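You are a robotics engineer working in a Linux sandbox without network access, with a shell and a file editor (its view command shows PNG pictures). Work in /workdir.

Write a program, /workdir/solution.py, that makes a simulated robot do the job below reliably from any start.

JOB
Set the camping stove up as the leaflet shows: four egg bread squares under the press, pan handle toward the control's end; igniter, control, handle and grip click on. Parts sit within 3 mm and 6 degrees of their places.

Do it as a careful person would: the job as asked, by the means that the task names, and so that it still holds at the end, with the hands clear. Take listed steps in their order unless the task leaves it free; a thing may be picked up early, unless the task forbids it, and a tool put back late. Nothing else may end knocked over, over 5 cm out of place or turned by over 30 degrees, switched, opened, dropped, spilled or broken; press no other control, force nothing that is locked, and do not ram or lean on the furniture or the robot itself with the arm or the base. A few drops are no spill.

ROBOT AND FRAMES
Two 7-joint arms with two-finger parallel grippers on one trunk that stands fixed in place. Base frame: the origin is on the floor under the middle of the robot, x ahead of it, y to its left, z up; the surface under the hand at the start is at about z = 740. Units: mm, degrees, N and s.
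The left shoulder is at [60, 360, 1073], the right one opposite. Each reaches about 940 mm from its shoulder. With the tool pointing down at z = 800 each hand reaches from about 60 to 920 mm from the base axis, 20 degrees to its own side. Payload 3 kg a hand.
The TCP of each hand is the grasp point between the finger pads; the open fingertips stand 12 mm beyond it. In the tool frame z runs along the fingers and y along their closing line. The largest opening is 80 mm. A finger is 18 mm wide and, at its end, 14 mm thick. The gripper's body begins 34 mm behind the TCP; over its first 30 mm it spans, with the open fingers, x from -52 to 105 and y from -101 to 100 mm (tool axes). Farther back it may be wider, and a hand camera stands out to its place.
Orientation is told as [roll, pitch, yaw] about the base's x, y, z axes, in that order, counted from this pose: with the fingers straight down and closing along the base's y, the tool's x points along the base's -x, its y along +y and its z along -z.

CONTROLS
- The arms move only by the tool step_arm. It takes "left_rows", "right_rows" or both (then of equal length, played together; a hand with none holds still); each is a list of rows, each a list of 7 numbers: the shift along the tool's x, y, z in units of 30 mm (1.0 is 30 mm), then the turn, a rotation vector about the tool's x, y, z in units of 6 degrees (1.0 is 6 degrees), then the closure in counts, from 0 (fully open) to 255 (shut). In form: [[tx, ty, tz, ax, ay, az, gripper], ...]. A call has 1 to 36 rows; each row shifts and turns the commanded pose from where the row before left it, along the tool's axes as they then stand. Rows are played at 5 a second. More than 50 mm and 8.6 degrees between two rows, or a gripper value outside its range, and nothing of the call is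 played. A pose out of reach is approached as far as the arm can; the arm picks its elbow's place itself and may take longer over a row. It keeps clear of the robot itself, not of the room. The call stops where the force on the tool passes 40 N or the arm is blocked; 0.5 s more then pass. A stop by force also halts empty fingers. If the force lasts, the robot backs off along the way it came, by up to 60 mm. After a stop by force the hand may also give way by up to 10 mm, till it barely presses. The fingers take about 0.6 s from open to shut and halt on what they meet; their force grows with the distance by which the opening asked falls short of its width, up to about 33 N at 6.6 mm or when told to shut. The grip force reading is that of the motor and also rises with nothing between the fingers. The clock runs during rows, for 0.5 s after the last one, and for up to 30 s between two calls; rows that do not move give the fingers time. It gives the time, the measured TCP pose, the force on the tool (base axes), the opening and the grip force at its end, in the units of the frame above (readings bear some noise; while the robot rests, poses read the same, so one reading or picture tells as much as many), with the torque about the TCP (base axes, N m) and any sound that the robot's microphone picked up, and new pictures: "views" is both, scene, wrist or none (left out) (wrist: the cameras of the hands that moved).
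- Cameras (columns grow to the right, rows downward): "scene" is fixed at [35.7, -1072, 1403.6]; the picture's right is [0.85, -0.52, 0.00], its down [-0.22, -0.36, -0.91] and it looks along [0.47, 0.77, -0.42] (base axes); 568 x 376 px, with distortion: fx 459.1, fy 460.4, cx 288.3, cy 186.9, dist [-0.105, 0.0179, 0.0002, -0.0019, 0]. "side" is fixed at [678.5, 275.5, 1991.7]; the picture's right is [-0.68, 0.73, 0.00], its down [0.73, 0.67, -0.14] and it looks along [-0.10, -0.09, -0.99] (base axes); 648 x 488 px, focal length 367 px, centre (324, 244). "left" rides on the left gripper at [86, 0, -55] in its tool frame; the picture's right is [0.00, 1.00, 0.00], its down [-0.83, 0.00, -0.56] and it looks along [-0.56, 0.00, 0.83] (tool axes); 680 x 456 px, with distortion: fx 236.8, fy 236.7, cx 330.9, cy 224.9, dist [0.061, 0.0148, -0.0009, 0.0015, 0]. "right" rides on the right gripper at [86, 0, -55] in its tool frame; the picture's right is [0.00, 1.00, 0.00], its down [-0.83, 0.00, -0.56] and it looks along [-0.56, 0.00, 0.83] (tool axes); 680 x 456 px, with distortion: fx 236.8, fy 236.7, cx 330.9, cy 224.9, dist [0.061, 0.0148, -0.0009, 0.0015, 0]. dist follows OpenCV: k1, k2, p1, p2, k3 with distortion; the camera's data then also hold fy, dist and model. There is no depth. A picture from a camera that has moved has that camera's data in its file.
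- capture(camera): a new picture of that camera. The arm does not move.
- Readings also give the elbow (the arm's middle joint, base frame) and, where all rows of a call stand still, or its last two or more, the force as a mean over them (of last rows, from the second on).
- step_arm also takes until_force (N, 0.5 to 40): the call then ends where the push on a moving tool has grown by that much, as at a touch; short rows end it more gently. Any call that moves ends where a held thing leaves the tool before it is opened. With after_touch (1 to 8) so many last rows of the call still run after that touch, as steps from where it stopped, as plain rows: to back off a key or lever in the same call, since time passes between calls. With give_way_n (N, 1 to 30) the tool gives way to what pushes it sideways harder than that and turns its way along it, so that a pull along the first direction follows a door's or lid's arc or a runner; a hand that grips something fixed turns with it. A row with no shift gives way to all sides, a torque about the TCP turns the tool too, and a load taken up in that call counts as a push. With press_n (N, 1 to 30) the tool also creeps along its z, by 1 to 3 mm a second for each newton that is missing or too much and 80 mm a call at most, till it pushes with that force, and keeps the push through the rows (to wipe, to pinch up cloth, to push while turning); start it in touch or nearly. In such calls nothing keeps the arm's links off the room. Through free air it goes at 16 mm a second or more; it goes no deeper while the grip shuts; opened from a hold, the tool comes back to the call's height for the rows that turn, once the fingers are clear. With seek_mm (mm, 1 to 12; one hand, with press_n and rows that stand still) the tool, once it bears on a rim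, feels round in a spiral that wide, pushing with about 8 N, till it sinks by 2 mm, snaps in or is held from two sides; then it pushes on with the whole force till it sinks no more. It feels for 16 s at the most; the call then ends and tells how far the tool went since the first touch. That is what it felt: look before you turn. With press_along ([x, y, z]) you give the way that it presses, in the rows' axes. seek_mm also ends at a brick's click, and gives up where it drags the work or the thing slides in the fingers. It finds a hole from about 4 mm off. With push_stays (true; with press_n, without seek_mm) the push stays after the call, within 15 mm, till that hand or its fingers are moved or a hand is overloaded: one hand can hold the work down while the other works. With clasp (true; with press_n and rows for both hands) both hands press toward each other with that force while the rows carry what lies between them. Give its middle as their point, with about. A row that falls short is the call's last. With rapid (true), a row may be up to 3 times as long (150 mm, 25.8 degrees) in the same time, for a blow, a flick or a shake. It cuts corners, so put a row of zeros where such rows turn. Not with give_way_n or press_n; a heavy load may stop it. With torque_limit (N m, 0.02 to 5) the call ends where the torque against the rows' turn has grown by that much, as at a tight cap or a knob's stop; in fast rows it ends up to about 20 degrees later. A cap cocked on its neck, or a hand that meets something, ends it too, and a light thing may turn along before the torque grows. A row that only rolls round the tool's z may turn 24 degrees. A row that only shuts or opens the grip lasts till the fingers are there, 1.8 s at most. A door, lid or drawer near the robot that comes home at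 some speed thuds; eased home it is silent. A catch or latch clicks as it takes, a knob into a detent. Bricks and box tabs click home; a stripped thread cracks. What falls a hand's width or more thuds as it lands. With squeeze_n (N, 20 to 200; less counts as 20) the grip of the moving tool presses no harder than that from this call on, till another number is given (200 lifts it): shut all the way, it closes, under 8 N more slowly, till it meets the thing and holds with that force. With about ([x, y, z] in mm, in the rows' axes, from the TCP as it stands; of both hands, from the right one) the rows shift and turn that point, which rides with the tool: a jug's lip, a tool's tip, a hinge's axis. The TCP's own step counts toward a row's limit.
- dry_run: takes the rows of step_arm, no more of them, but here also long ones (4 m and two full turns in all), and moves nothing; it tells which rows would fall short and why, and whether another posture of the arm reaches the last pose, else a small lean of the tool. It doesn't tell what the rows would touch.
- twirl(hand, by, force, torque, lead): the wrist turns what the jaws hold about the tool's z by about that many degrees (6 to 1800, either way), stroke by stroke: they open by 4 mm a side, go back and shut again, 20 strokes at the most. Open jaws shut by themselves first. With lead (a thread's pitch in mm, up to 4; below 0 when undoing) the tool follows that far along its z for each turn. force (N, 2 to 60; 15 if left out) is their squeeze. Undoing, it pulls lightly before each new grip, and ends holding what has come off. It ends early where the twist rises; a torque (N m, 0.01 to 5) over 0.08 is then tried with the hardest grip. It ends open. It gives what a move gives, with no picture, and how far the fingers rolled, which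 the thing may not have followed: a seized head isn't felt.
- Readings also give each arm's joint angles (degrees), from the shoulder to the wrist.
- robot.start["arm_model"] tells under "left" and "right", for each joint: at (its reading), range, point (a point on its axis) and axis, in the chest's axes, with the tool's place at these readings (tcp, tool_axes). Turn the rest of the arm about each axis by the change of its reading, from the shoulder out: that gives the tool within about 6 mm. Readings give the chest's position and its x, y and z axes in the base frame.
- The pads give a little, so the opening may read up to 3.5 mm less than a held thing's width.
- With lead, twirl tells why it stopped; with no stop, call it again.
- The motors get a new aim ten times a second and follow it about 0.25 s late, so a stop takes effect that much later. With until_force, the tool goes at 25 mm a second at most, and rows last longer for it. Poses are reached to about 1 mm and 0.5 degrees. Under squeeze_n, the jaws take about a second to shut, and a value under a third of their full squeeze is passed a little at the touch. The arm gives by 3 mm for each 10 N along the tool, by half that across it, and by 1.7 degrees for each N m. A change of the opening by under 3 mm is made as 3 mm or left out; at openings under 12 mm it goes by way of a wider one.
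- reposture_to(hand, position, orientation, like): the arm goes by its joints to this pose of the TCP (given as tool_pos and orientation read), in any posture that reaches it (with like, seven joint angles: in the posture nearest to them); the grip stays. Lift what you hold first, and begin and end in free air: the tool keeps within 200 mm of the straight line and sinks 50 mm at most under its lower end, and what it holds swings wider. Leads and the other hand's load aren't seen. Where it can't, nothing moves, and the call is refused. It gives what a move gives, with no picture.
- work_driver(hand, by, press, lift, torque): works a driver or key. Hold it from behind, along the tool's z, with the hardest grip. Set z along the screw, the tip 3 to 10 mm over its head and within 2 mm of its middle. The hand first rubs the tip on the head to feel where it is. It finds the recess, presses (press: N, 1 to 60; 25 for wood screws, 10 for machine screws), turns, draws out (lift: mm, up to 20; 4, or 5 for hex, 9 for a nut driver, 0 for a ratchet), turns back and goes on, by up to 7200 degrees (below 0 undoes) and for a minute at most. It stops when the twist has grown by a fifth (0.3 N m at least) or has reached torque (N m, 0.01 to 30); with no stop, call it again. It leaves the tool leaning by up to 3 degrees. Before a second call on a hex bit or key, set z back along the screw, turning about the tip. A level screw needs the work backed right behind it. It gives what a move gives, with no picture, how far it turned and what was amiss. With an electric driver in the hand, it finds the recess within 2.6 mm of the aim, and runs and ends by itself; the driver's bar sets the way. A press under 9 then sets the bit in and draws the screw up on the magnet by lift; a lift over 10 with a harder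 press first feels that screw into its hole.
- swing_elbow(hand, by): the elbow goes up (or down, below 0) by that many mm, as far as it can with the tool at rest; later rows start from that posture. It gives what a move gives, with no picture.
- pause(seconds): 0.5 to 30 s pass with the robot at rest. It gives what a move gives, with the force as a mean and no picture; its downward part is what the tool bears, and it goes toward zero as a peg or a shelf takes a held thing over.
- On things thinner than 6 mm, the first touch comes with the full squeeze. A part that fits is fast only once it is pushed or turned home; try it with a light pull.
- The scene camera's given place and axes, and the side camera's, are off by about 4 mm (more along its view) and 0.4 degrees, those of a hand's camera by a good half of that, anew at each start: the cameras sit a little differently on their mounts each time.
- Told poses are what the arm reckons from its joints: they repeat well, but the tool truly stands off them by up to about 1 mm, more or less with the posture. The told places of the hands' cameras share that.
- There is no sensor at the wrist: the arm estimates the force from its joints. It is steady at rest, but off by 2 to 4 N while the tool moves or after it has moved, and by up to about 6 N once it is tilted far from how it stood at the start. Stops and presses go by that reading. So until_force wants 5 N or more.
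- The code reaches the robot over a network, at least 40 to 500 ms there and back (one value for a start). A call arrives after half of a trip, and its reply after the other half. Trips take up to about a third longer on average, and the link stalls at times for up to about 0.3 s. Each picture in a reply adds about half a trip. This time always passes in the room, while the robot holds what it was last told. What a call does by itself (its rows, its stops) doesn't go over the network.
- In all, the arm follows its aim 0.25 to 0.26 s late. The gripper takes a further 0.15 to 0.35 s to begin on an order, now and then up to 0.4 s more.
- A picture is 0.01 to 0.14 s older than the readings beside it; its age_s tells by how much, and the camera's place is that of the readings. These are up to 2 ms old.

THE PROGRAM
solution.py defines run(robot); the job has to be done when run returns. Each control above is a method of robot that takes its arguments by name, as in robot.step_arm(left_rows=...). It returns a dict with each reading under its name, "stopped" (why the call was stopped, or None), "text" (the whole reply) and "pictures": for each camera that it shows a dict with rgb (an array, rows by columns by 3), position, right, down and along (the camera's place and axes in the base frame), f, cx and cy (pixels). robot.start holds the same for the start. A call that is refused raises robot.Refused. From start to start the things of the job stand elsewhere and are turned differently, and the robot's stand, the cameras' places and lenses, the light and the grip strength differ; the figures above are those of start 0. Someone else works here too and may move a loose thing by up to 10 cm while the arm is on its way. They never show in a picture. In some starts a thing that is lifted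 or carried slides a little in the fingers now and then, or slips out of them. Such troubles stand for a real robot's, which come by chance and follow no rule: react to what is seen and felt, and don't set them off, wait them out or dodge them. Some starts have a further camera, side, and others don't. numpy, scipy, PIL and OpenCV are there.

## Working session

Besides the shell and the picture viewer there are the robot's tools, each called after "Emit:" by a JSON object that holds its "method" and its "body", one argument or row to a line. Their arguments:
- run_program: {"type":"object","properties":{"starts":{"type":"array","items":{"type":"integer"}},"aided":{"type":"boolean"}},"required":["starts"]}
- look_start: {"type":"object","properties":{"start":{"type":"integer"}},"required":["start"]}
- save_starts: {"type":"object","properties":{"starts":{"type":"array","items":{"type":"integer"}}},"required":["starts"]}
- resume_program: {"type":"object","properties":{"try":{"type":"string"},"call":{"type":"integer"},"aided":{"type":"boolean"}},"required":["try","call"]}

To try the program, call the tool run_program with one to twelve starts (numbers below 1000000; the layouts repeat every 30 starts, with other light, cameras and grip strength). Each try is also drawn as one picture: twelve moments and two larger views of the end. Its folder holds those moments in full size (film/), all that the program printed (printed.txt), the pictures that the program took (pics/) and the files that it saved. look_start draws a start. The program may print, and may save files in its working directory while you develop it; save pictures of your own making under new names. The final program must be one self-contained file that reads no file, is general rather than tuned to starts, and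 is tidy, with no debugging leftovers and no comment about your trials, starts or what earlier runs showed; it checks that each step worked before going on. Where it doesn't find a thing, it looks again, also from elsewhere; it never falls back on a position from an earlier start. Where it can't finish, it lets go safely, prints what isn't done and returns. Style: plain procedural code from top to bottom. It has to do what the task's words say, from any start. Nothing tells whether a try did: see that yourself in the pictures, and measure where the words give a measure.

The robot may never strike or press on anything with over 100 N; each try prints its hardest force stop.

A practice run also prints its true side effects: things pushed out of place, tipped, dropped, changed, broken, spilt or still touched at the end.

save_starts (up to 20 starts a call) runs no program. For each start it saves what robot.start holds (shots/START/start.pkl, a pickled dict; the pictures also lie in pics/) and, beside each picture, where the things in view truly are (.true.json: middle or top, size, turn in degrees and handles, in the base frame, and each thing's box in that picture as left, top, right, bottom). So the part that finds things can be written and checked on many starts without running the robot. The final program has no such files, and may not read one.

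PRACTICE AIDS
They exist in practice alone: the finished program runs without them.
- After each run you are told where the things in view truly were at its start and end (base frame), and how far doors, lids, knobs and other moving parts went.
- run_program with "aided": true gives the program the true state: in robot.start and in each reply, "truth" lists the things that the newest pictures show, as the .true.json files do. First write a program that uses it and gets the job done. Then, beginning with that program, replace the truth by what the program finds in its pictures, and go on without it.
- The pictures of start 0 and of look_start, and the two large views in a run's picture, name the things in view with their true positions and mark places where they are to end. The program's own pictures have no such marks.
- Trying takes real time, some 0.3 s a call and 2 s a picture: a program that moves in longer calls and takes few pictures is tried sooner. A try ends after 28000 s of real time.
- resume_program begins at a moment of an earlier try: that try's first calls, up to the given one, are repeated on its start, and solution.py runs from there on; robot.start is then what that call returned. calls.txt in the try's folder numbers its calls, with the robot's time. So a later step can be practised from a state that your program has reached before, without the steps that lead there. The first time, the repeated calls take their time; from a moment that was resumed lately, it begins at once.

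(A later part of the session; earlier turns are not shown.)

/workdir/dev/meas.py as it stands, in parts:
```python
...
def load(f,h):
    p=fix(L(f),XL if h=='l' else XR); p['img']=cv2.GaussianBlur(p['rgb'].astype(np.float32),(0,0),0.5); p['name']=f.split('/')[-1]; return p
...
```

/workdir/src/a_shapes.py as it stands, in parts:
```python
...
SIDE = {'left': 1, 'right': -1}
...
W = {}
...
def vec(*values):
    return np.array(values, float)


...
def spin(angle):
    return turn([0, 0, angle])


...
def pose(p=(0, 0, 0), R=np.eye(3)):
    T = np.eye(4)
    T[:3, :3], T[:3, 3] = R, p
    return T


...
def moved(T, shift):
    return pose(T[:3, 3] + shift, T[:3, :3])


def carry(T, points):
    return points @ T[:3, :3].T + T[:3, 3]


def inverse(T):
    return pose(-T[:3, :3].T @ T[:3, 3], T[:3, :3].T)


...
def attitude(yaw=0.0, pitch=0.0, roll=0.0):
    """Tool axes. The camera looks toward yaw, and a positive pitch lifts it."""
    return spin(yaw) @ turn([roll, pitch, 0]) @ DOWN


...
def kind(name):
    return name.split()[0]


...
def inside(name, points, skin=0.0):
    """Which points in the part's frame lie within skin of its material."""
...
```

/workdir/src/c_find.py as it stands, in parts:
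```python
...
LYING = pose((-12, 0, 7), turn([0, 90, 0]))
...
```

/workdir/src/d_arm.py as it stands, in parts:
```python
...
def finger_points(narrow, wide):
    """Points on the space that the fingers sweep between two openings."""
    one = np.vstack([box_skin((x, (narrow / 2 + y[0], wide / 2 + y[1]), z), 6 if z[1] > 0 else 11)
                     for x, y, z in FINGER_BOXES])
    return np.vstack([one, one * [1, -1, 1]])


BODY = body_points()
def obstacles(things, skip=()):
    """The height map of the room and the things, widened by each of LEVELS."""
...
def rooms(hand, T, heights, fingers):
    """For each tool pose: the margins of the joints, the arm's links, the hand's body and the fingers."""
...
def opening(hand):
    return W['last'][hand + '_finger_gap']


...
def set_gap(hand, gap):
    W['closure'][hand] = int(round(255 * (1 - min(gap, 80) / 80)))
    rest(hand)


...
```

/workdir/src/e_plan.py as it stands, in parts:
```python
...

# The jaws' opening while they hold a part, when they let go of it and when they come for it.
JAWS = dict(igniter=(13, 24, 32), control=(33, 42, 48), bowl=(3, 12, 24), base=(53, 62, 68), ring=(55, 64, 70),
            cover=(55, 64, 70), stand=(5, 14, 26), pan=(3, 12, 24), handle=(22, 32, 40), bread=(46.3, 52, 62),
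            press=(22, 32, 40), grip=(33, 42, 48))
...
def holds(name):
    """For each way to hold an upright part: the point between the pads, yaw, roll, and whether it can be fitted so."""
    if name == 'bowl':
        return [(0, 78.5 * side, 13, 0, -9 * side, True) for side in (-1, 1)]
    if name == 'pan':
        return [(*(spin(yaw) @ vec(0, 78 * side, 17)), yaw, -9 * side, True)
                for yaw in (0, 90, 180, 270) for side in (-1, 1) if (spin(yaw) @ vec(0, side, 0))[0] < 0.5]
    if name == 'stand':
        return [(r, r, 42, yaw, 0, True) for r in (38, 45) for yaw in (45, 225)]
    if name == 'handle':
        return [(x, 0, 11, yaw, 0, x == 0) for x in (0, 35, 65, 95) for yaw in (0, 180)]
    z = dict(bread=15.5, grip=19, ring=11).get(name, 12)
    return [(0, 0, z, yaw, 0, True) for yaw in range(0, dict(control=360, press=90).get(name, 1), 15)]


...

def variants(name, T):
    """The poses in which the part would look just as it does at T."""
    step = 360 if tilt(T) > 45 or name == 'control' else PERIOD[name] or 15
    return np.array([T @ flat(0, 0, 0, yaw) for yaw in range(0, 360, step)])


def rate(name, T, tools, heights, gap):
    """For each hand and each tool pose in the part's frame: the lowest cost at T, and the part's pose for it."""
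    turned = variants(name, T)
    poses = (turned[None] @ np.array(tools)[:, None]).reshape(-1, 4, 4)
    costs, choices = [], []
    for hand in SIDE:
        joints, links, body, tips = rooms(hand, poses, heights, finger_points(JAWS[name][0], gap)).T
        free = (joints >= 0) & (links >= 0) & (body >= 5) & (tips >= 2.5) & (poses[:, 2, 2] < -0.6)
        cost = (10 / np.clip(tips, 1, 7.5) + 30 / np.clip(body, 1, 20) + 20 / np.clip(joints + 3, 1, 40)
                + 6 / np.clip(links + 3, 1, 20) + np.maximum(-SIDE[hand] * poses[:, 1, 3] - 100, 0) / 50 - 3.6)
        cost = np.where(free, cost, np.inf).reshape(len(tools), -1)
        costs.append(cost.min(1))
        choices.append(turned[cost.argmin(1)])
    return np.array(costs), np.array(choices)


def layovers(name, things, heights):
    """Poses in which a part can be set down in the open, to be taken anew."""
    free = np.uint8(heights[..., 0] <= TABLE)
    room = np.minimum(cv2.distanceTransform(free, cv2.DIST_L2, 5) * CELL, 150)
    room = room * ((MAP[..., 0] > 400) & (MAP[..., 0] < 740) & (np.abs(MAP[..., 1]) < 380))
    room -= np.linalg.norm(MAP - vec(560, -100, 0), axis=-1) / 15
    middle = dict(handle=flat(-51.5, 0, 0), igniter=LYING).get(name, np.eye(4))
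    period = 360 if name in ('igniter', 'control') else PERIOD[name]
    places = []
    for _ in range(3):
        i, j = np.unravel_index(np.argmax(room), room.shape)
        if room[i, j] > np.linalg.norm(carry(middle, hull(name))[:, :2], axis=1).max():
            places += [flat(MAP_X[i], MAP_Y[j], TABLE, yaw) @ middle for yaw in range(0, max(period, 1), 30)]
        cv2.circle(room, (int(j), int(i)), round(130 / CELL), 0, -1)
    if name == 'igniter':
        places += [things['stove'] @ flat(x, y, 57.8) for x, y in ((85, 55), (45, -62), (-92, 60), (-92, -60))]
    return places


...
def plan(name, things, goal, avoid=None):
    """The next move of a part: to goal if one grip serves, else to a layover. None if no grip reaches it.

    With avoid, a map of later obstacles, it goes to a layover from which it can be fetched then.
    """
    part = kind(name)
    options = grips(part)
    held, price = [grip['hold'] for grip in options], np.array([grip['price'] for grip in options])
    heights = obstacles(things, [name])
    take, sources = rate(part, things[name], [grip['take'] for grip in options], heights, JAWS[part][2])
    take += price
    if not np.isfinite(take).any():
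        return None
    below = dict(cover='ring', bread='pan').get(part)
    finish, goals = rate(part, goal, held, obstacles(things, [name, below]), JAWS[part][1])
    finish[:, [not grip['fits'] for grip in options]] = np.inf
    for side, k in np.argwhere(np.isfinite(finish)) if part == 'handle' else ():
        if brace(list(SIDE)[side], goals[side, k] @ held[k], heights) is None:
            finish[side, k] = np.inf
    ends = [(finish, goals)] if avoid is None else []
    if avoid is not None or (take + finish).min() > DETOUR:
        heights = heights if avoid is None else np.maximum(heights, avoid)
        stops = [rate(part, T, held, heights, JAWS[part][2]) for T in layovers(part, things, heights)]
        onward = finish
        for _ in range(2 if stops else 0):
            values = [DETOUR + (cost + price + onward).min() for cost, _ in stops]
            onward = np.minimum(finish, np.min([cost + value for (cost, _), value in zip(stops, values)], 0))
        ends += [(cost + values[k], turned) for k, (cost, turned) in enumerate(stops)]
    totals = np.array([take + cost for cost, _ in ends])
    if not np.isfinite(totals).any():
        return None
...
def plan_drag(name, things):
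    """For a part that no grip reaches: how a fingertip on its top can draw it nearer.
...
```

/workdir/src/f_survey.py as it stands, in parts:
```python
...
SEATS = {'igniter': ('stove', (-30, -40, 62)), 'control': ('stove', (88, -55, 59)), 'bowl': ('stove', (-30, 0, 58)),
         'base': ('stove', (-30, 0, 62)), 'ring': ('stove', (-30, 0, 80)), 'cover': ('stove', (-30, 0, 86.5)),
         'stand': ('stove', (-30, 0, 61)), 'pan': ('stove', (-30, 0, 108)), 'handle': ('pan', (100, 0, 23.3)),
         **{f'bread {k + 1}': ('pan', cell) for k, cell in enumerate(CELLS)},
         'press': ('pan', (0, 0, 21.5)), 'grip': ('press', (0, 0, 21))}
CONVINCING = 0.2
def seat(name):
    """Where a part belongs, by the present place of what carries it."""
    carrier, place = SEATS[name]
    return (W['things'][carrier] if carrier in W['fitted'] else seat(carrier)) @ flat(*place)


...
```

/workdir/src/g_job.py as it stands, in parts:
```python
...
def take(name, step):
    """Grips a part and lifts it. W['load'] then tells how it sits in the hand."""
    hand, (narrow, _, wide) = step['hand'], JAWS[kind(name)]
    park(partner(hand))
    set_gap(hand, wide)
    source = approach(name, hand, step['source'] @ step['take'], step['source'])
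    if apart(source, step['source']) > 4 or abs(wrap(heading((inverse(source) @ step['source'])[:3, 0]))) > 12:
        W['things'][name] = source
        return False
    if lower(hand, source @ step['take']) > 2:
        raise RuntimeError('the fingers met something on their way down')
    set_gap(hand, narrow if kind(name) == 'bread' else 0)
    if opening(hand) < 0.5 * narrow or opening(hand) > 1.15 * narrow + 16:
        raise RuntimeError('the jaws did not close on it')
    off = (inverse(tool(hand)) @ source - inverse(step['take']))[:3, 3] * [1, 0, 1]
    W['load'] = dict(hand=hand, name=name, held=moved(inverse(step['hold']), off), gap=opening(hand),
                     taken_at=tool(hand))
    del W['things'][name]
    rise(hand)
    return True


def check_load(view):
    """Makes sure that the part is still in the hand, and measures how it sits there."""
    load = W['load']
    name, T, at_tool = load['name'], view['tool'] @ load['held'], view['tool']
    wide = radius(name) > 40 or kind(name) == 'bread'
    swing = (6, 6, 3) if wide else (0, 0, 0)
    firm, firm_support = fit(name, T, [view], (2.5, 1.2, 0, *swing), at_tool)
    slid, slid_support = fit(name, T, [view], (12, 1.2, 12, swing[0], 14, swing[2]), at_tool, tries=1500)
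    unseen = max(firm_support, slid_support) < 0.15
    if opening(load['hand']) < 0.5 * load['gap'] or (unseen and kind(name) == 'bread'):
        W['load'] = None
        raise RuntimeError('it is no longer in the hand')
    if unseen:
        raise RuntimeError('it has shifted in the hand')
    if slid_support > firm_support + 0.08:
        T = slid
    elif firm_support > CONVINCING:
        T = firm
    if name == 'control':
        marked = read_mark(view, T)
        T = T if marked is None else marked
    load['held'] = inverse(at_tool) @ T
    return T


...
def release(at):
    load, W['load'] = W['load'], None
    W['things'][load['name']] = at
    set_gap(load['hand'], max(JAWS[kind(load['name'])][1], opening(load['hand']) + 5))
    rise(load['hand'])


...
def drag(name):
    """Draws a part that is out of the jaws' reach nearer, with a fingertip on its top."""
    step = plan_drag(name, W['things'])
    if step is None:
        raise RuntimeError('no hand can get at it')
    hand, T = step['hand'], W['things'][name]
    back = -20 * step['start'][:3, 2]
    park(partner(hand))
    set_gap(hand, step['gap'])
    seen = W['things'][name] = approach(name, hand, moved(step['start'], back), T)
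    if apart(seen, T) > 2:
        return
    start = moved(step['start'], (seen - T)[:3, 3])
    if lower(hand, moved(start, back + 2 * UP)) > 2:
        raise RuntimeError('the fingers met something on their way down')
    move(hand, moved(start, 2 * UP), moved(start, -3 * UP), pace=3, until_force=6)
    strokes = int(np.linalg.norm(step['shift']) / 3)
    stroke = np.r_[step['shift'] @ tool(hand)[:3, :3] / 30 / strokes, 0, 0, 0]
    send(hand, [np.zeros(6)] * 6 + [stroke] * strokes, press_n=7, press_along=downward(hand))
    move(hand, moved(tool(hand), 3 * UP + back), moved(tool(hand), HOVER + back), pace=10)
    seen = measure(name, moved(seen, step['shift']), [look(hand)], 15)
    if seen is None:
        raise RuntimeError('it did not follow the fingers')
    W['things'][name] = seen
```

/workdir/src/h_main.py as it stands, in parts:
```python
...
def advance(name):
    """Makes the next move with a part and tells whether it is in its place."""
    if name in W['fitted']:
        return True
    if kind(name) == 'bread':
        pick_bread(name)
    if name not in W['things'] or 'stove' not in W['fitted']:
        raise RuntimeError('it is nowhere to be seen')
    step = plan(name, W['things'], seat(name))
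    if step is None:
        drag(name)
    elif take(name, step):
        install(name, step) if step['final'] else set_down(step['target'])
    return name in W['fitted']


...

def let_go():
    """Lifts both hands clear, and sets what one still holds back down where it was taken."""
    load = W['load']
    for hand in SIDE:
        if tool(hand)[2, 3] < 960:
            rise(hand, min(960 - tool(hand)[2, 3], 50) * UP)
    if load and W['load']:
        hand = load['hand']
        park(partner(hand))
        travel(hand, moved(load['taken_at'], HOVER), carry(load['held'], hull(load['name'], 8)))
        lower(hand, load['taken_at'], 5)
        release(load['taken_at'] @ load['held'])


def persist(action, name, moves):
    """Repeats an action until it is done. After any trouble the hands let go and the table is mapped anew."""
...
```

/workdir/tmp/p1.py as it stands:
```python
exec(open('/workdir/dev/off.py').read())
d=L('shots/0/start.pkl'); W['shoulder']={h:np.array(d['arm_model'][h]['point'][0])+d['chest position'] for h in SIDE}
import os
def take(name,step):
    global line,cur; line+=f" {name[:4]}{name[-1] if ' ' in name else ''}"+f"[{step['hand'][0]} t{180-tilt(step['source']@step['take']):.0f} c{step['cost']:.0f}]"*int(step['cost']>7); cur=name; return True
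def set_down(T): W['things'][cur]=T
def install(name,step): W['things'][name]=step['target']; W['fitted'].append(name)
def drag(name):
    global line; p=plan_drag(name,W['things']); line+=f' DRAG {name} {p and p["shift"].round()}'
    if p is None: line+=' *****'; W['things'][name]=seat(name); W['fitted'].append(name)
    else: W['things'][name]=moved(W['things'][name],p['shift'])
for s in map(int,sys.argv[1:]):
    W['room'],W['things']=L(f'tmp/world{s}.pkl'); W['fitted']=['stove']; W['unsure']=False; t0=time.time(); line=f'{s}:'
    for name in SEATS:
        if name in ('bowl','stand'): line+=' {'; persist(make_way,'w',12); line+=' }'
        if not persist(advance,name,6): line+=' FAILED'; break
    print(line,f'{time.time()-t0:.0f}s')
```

```bash
cd /workdir && sed -i "s/        if name == 'stand':\$/        if name in ('bowl', 'stand'):/; s/name not in W\['fitted'\] and name not in ('stand', 'pan'):/name not in W['fitted'] and name not in ('bowl', 'stand', 'pan'):/" src/h_main.py && sed -i "s/if name=='stand':/if name in ('bowl','stand'):/" tmp/p1.py && python3 tmp/p1.py 1 2 3 4 5 6 7 8 9 10
```

```text
1: igni[l t42 c20] igni cont { } bowl base ring cove { } stan pan DRAG handle [-89. -15.   0.] hand[l t15 c20] hand brea1 brea2 brea3 DRAG bread 4 [-20.   1.   0.] DRAG bread 4 [-9. 18.  0.] DRAG bread 4 None ***** pres grip 13s
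2: igni[r t15 c44] igni[r t42 c20] igni DRAG control [-89.  16.   0.] cont { hand[r t23 c26] brea1[l t15 c15] brea2[l t15 c19] brea3[r t20 c18] } bowl base ring cove { } stan pan hand brea1 brea2 brea3 brea4 pres grip 17s
3: igni[r t42 c21] igni cont { hand[r t10 c16] brea1[l t10 c26] grip[r t12 c27] } bowl base ring cove { } stan pan hand brea1 brea2 brea3 DRAG bread 4 [ -9. -18.   0.] DRAG bread 4 None ***** pres grip 15s
4: igni[r t30 c39] igni[r t42 c20] igni cont { hand[l t12 c28] brea4[l t20 c16] } bowl base ring DRAG cover [-89.  15.   0.] cove { } DRAG stand [-17. -88.   0.] stan pan hand brea1 brea2 brea3 brea4 pres grip 16s
5: igni[l t42 c25] igni cont { hand[r t0 c20] brea2[r t20 c16] } bowl base ring cove { } stan pan hand[l t10 c8] brea1 brea2 brea3 brea4 pres grip 11s
6: igni[r t0 c39] igni[l t42 c21] igni cont { hand[r t10 c18] brea2[l t5 c15] brea3[l t15 c18] brea4[r t10 c16] } bowl base ring cove { } stan pan hand brea1 brea2 brea3 brea4 pres grip 14s
7: igni[l t42 c22] igni cont { } bowl base ring cove { } stan[l t5 c7] pan hand[r t17 c12] brea1 brea2 DRAG bread 3 [-49.  75.   0.] brea3 DRAG bread 4 [-30.  52.   0.] DRAG bread 4 [-18.  -9.   0.] DRAG bread 4 None ***** pres grip 14s
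8: igni[r t30 c37] igni[r t42 c20] igni cont { hand[l t10 c17] brea1[l t5 c16] brea2[l t15 c20] } bowl base ring cove { } stan pan hand brea1 brea2 brea3 DRAG bread 4 [-18.   9.   0.] brea4[r t9 c26] brea4 pres grip 13s
9: igni[r t30 c53] igni[r t42 c20] igni cont { grip[r t10 c14] } bowl base ring cove { } stan pan hand brea1 brea2 brea3 brea4 pres[l t28 c9] grip 8s
10: igni[l t30 c52] igni[r t42 c20] igni cont { brea1[r t10 c17] } bowl base ring cove { } stan pan DRAG handle [-78.  16.   0.] hand brea1 brea2 brea3 brea4 pres grip 8s
```

```bash
cd /workdir && python3 - <<'E'
s=open('/workdir/src/e_plan.py').read()
a=s.index("# The jaws' opening"); b=s.index("def variants")
s=s[:a]+'''# The jaws' opening on each part. The soft bread is held by this opening, the rest by force.
WIDTH = dict(igniter=13, control=33, bowl=3, base=53, ring=55, cover=55, stand=5, pan=3, handle=22, bread=46.3,
             press=22, grip=33)
CLICKS = ('igniter', 'control', 'handle', 'grip')
PITCHES = (0, 5, 10, 15, 20, 30, 38, -10, -17, -28)
OPEN_BY, LOOSE_BY = 17, 6
DETOUR = 12.0


def pinch(x, y, z, yaw, pitch, roll, gap, floor=0.0):
    """The tool's pose with the pads' middle at the point, or as much higher as the open fingers need."""
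    R = attitude(yaw, pitch, roll)
    depth = np.abs(R[2]) @ [9, (gap + OPEN_BY) / 2 + 14.4, 9]
    return pose(vec(x, y, max(z, floor + depth + 2)) - 3 * R[:, 2], R)


def holds(name):
    """The ways to hold an upright part: the point between the pads, yaw, roll, opening and a price.

    Those with a price of 5 or more serve only to fetch it.
    """
    gap = WIDTH[name]
    if name == 'bowl':
        return [(0, 78.5 * side, 13, 0, -9 * side, gap, 0) for side in (-1, 1)]
    if name == 'pan':
        return [(*(spin(yaw) @ vec(0, 78 * side, 17)), yaw, -9 * side, gap, 0)
                for yaw in (0, 90, 180, 270) for side in (-1, 1) if (spin(yaw) @ vec(0, side, 0))[0] < 0.5]
    if name == 'stand':
        return [(r, r, 42, yaw, 0, gap, r - 38.5 > 0) for r in (38, 45) for yaw in (45, 225)]
    if name == 'handle':
        return [(x, 0, 11, yaw, roll, gap, 5 * (x > 0) + abs(roll) / 2) for yaw in (0, 180)
                for x in (0, 35, 65, 95) for roll in ((0, -12, 12) if x else (0,))]
    if name == 'bread':
        return ([(x, 0, 15.5, 0, roll, gap, abs(x) / 5 + abs(roll)) for x in (0, -11, 11) for roll in (0, -8, 8)]
                + [(0, 0, 15.5, yaw, 0, 60.8, 10) for yaw in (39, 45, 51)])
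    z = dict(grip=19, ring=11).get(name, 12)
    return [(0, 0, z, yaw, roll, gap, abs(roll)) for yaw in range(0, dict(control=360, press=90).get(name, 1), 15)
            for roll in ((0, -9, 9) if name in ('base', 'control', 'grip') else (0,))]


def grips(name):
    """All grips of a part: the tool's pose in the part's frame as it takes it and as it then holds it."""
    found = []
    for (x, y, z, yaw, roll, gap, price), pitch in itertools.product(holds(name), PITCHES):
        hold = pinch(x, y, z, yaw, pitch, roll, gap, dict(press=5.3).get(name, 0))
        fits = price < 5 and abs(pitch) <= (20 if name in CLICKS + ('bread',) else 38)
        price += (pitch / 14) ** 2 * (1.5 if pitch < 0 else 1)
        found.append(dict(take=hold, hold=hold, gap=gap, fits=fits, price=price))
    # The igniter lies on its side. The closing jaws swing it into line; a slanted grip serves to stand it up.
    for yaw, swing, pitch in itertools.product((0, 90, 180, 270), (0, -20, 20), (0, 15, 30, 42, -15)):
        if name == 'igniter' and (pitch < 40 or yaw + swing == 0):
            gap, x = (26, 0) if yaw % 180 else (13, 2.8)
            take, hold = (inverse(LYING) @ pinch(x, 0, 0, yaw + s, pitch, 0, gap, -0.7) for s in (swing, 0))
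            found.append(dict(take=take, hold=hold, gap=gap, fits=False,
                              price=(pitch / 25) ** 2 + abs(swing) / 2 + yaw % 180 / 10))
    return [grip for grip in found if not inside(name, carry(grip['take'], BODY), 4).any()]


'''+s[b:]
a=s.index("def rate("); b=s.index("def layovers")
s=s[:a]+'''def rate(name, T, tools, gaps, heights, open_by):
    """For each hand and each tool pose in the part's frame: the lowest cost at T, and the part's pose for it."""
    turned = variants(name, T)
    costs = np.empty((len(SIDE), len(tools), len(turned)))
    for (side, hand), gap in itertools.product(enumerate(SIDE), np.unique(gaps)):
        poses = (turned[None] @ tools[gaps == gap, None]).reshape(-1, 4, 4)
        joints, links, body, tips = rooms(hand, poses, heights, finger_points(gap, gap + open_by)).T
        free = (joints >= 0) & (links >= 0) & (body >= 5) & (tips >= 2.5) & (poses[:, 2, 2] < -0.6)
        cost = (10 / np.clip(tips, 1, 7.5) + 30 / np.clip(body, 1, 20) + 20 / np.clip(joints + 3, 1, 40)
                + 6 / np.clip(links + 3, 1, 20) + np.maximum(-SIDE[hand] * poses[:, 1, 3] - 100, 0) / 50 - 3.6)
        costs[side, gaps == gap] = np.where(free, cost, np.inf).reshape(-1, len(turned))
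    return costs.min(2), turned[costs.argmin(2)]


'''+s[b:]
s=s.replace('''    held, price = [grip['hold'] for grip in options], np.array([grip['price'] for grip in options])
''','''    taken, held, gaps, price, fits = (np.array([grip[key] for grip in options])
                                      for key in ('take', 'hold', 'gap', 'price', 'fits'))
''')
s=s.replace("rate(part, things[name], [grip['take'] for grip in options], heights, JAWS[part][2])","rate(part, things[name], taken, gaps, heights, OPEN_BY)")
s=s.replace("rate(part, goal, held, obstacles(things, [name, below]), JAWS[part][1])","rate(part, goal, held, gaps, obstacles(things, [name, below]), LOOSE_BY)")
s=s.replace("finish[:, [not grip['fits'] for grip in options]] = np.inf","finish[:, ~fits] = np.inf")
s=s.replace("rate(part, T, held, heights, JAWS[part][2])","rate(part, T, held, gaps, heights, OPEN_BY)")
open('/workdir/src/e_plan.py','w').write(s)
s=open('/workdir/src/g_job.py').read()
s=s.replace("hand, (narrow, _, wide) = step['hand'], JAWS[kind(name)]","hand, gap = step['hand'], step['gap']").replace("set_gap(hand, wide)","set_gap(hand, gap + OPEN_BY)")
s=s.replace("set_gap(hand, narrow if kind(name) == 'bread' else 0)","set_gap(hand, gap if kind(name) == 'bread' else 0)").replace("if opening(hand) < 0.5 * narrow or opening(hand) > 1.15 * narrow + 16:","if not 0.5 * gap < opening(hand) < gap + 8:")
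s=s.replace("set_gap(load['hand'], max(JAWS[kind(load['name'])][1], opening(load['hand']) + 5))","set_gap(load['hand'], opening(load['hand']) + (LOOSE_BY if kind(load['name']) == 'bread' else 1.6 * LOOSE_BY))")
s=s.replace("press_n=7,","press_n=4 if kind(name) == 'bread' else 7,\n        ")
s=s.replace('''    if unseen:
        raise RuntimeError('it has shifted in the hand')
''','')
s=s.replace("    if slid_support > firm_support + 0.08:","    if slid_support > max(firm_support + 0.08, CONVINCING):")
s=s.replace('''def drag(name):
    """Draws a part that is out of the jaws' reach nearer, with a fingertip on its top."""
    step = plan_drag(name, W['things'])
    if step is None:
        raise RuntimeError('no hand can get at it')
''','''def drag(name, step):
    """Draws a part that is out of the jaws' reach nearer, with a fingertip on its top."""
''')
open('/workdir/src/g_job.py','w').write(s)
s=open('/workdir/src/h_main.py').read()
a=s.index("    step = plan(name, W['things'], seat(name))\n    if step is None:\n        drag(name)"); b=s.index("def let_go")
s=s[:a]+'''    if not shift_part(name):
        raise RuntimeError('no hand can get at it')
    return name in W['fitted']


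def shift_part(name, avoid=None):
    """Makes the best move with a part: to its place, to a layover or just nearer. False if there is none."""
    step = plan(name, W['things'], seat(name), avoid)
    if step is None:
        step = plan_drag(name, W['things'])
        if step is not None:
            drag(name, step)
    elif take(name, step):
        install(name, step) if step['final'] else set_down(step['target'])
    return step is not None


def make_way(_):
    """Moves a part into the open that the growing stove would shut in; tells whether none is left."""
    later = dict(W['things'])
    finished = {name: seat(name) for name in SEATS}
    for name in SEATS:
        if name in later and name not in W['fitted'] and kind(name) in ('handle', 'bread', 'press', 'grip'):
            step = plan(name, later, seat(name))
            if (step is None or not step['final']) and shift_part(name, obstacles(finished)):
                return False
        later[name] = finished[name]
    return True


'''+s[b:]
open('/workdir/src/h_main.py','w').write(s)
s=open('/workdir/tmp/p1.py').read()
a=s.index("def drag("); b=s.index("for s in map")
s=s[:a]+'''def drag(name,p):
    global line; line+=f' DRAG {name} {p["shift"].round()}'; W['things'][name]=moved(W['things'][name],p['shift'])
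def survey(): pass
def let_go(): pass
'''+s[b:]
open('/workdir/tmp/p1.py','w').write(s.replace("persist(advance,name,6)","persist(advance,name,4)"))
E
python3 tmp/p1.py 1 2 3 4 5 6 7 8 9 10
```

```text
1: igni[l t42 c20] igni cont { DRAG handle [-89. -15.   0.] hand[l t15 c22] brea4[r t10 c29] } bowl base ring cove { } stan pan hand brea1 brea2 brea3 brea4 pres grip 15s
2: igni[r t15 c45] igni[r t42 c20] igni DRAG control [-89.  16.   0.] cont { hand[r t16 c28] } bowl base ring cove { } stan pan hand brea1 brea2 brea3 brea4 pres grip 13s
3: igni[r t42 c21] igni cont { hand[r t5 c21] brea1[l t10 c27] brea2[l t5 c19] DRAG grip [-88.  18.   0.] } bowl base ring cove { } stan pan hand brea1 brea2 brea3 brea4 pres grip 18s
4: igni[r t30 c39] igni[r t42 c20] igni cont { hand[l t13 c30] } bowl base ring DRAG cover [-89.  15.   0.] cove { } DRAG stand [-17. -88.   0.] stan pan hand brea1 brea2 brea3 brea4[l t5 c11] pres grip 16s
5: igni[l t42 c25] igni cont { hand[r t10 c21] } bowl base ring cove { } stan pan hand[l t10 c8] brea1 brea2 brea3 brea4 pres grip 11s
6: igni[r t0 c39] igni[l t42 c21] igni cont { hand[r t5 c23] } bowl base ring cove { } stan pan hand brea1 brea2[l t5 c8] brea3[r t5 c9] brea4[l t5 c9] pres grip 11s
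7: igni[l t42 c22] igni cont { brea1[l t15 c30] DRAG bread 2 [-40.  69.   0.] brea2[l t5 c17] } bowl base ring cove { } stan[l t5 c7] pan hand[r t17 c12] brea1 brea2 brea3 brea4 pres grip 19s
8: igni[r t30 c37] igni[r t42 c20] igni cont { hand[l t10 c17] brea4[r t17 c29] } bowl base ring cove { } stan pan hand brea1 brea2 brea3[l t10 c9] brea4[l t10 c9] pres grip 13s
9: igni[r t30 c59] igni[r t42 c20] igni cont { grip[r t5 c14] } bowl base ring cove { } stan pan hand brea1 brea2 brea3 brea4 pres[l t28 c9] grip 10s
10: igni[l t30 c49] igni[r t42 c20] igni cont { DRAG handle [-78.  16.   0.] } bowl base ring cove { } stan pan hand brea1 brea2 brea3 brea4 pres grip 10s
```

```bash
cd /workdir && ls && wc -l src/*.py && cat dev/build.py && cat dev/hook.py
```

```text
dev
pics
runs
shots
show_truth.py
solution.py
src
start0
tmp
  202 src/a_shapes.py
  207 src/b_look.py
  218 src/c_find.py
  243 src/d_arm.py
  191 src/e_plan.py
  126 src/f_survey.py
  135 src/g_job.py
  229 src/h_main.py
 1551 total
import glob,sys
parts=[open(f).read().strip('\n') for f in sorted(glob.glob('/workdir/src/[a-z]_*.py'))]
text='\n\n\n'.join(parts)+'\n'
for extra in sys.argv[1:]: text+='\n\n'+open(extra).read()
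open('/workdir/solution.py','w').write(text); compile(text,'solution.py','exec'); print(len(text.splitlines()),'lines')
# ---- dev logging
import sys,pickle,time,traceback
np.set_printoptions(suppress=True,precision=1,linewidth=200)
_LOG=open('log.txt','w',buffering=1); _N=[0]
_NAMES={'camping stove':'stove','drip bowl':'bowl','burner base':'base','flame ring':'ring','flame cover':'cover','pot stand':'stand','griddle pan':'pan','egg bread square':'bread','bread press':'press','igniter':'igniter','gas control':'control','griddle handle':'handle','press grip':'grip'}
_print=print
def print(*a): _print(*a); log('PRINT',*a)
def log(*a): _print(f"{W.get('last',{}).get('t',0):6.1f}",*a,file=_LOG)
def _true(name,T=None):
    tr=W['last'].get('truth') or []
    if isinstance(tr,dict): tr=tr['things']
    c=[t for t in tr if _NAMES.get(t['name'])==kind(name)]
    if not c: return ''
    if T is None: return str([(t['centre'],t['yaw'],t['tilt'],t['foot_top_z']) for t in c])
    m=carry(T,vec(*{'stove':(0,7,0),'pan':(16.5,0,0),'handle':(51.5,0,0),'igniter':(0,0,12)}.get(name,(0,0,0))))
    t=min(c,key=lambda t:np.linalg.norm(m[:2]-t['centre'][:2])); per=360 if name=='control' else PERIOD[kind(name)]
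    return f"| err {m[:2]-t['centre'][:2]} z {T[2,3]-t['foot_top_z'][0]:.1f} yaw {wrap(heading(T[:3,0])-t['yaw'],per) if per else 0:.1f} truetilt {t['tilt']}"
def _p(T): return f"{T[:3,3]} y{heading(T[:3,0]):.1f} t{tilt(T):.1f}"
def _wrap(name,after):
    f=globals()[name]
    def g(*a,**k):
        r=f(*a,**k); after(r,*a,**k); return r
    globals()[name]=g
_send=send
def send(hand,rows,**o):
    try: return _send(hand,rows,**o)
    finally:
        r=W['last']
        if o or r['stopped'] or r.get('heard') or len(rows)==1: log('   ',hand[0],len(rows),{k:v for k,v in o.items() if k!='press_along'} or '',r[hand+'_tool_pos'],'F',r[hand+'_force'],'gap',r[hand+'_finger_gap'],r[hand+'_grasp_force'],r.get('heard') or '',str(r['stopped'] or '')[:110])
def _look(v,hand):
    _N[0]+=1; v['n']=_N[0]; pickle.dump(dict({k:v[k] for k in('f','fy','cx','cy','dist','at','tool','hand')},jpg=cv2.imencode('.jpg',v['rgb'],[1,95])[1],gap=opening(hand),things=dict(W['things']),load=W['load'],truth=W['last'].get('truth')),open(f'v{_N[0]:03d}.pkl','wb'))
_wrap('look',_look)
def _fit(r,name,T,views,span,*a,**k):
    if 'tones' not in views[0]: log('  fit',name,'v',[v.get('n') for v in views],f's={r[1]:.2f}','d',r[0][:3,3]-T[:3,3],Rotation.from_matrix(r[0][:3,:3]@T[:3,:3].T).as_rotvec(degrees=True),_true(name,r[0]))
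_wrap('fit',_fit)
def _plan(r,name,things,*a,**k):
    if things is W['things']: log('PLAN',name,r and (r['hand'],'final' if r['final'] else 'layover',f"c{r['cost']:.1f}",'take',state_of(r['hand'],r['source']@r['take']),'put',state_of(r['hand'],r['target']@r['hold'])))
_wrap('plan',_plan)
_wrap('plan_drag',lambda r,name,things: log('DRAG',name,r and (r['hand'],state_of(r['hand'],r['start']),r['shift'])))
def _survey(r):
    log('SURVEY missing',[n for n in SEATS if n not in W['things']],'; '.join(f'{n} {T[:2,3].round()}' for n,T in W['things'].items() if n not in W['fitted'][1:]))
    pickle.dump({k:W[k] for k in('room','walls','things','fitted','lens','shoulder')},open(f'w{_N[0]:03d}.pkl','wb'))
_wrap('survey',_survey)
if 'run' in globals():
    _run=run
    def run(robot):
        t0=time.time()
        try: _run(robot)
        except Exception: log(traceback.format_exc()); raise
        finally: log('END real',round(time.time()-t0),'cpu',round(time.process_time()))
```

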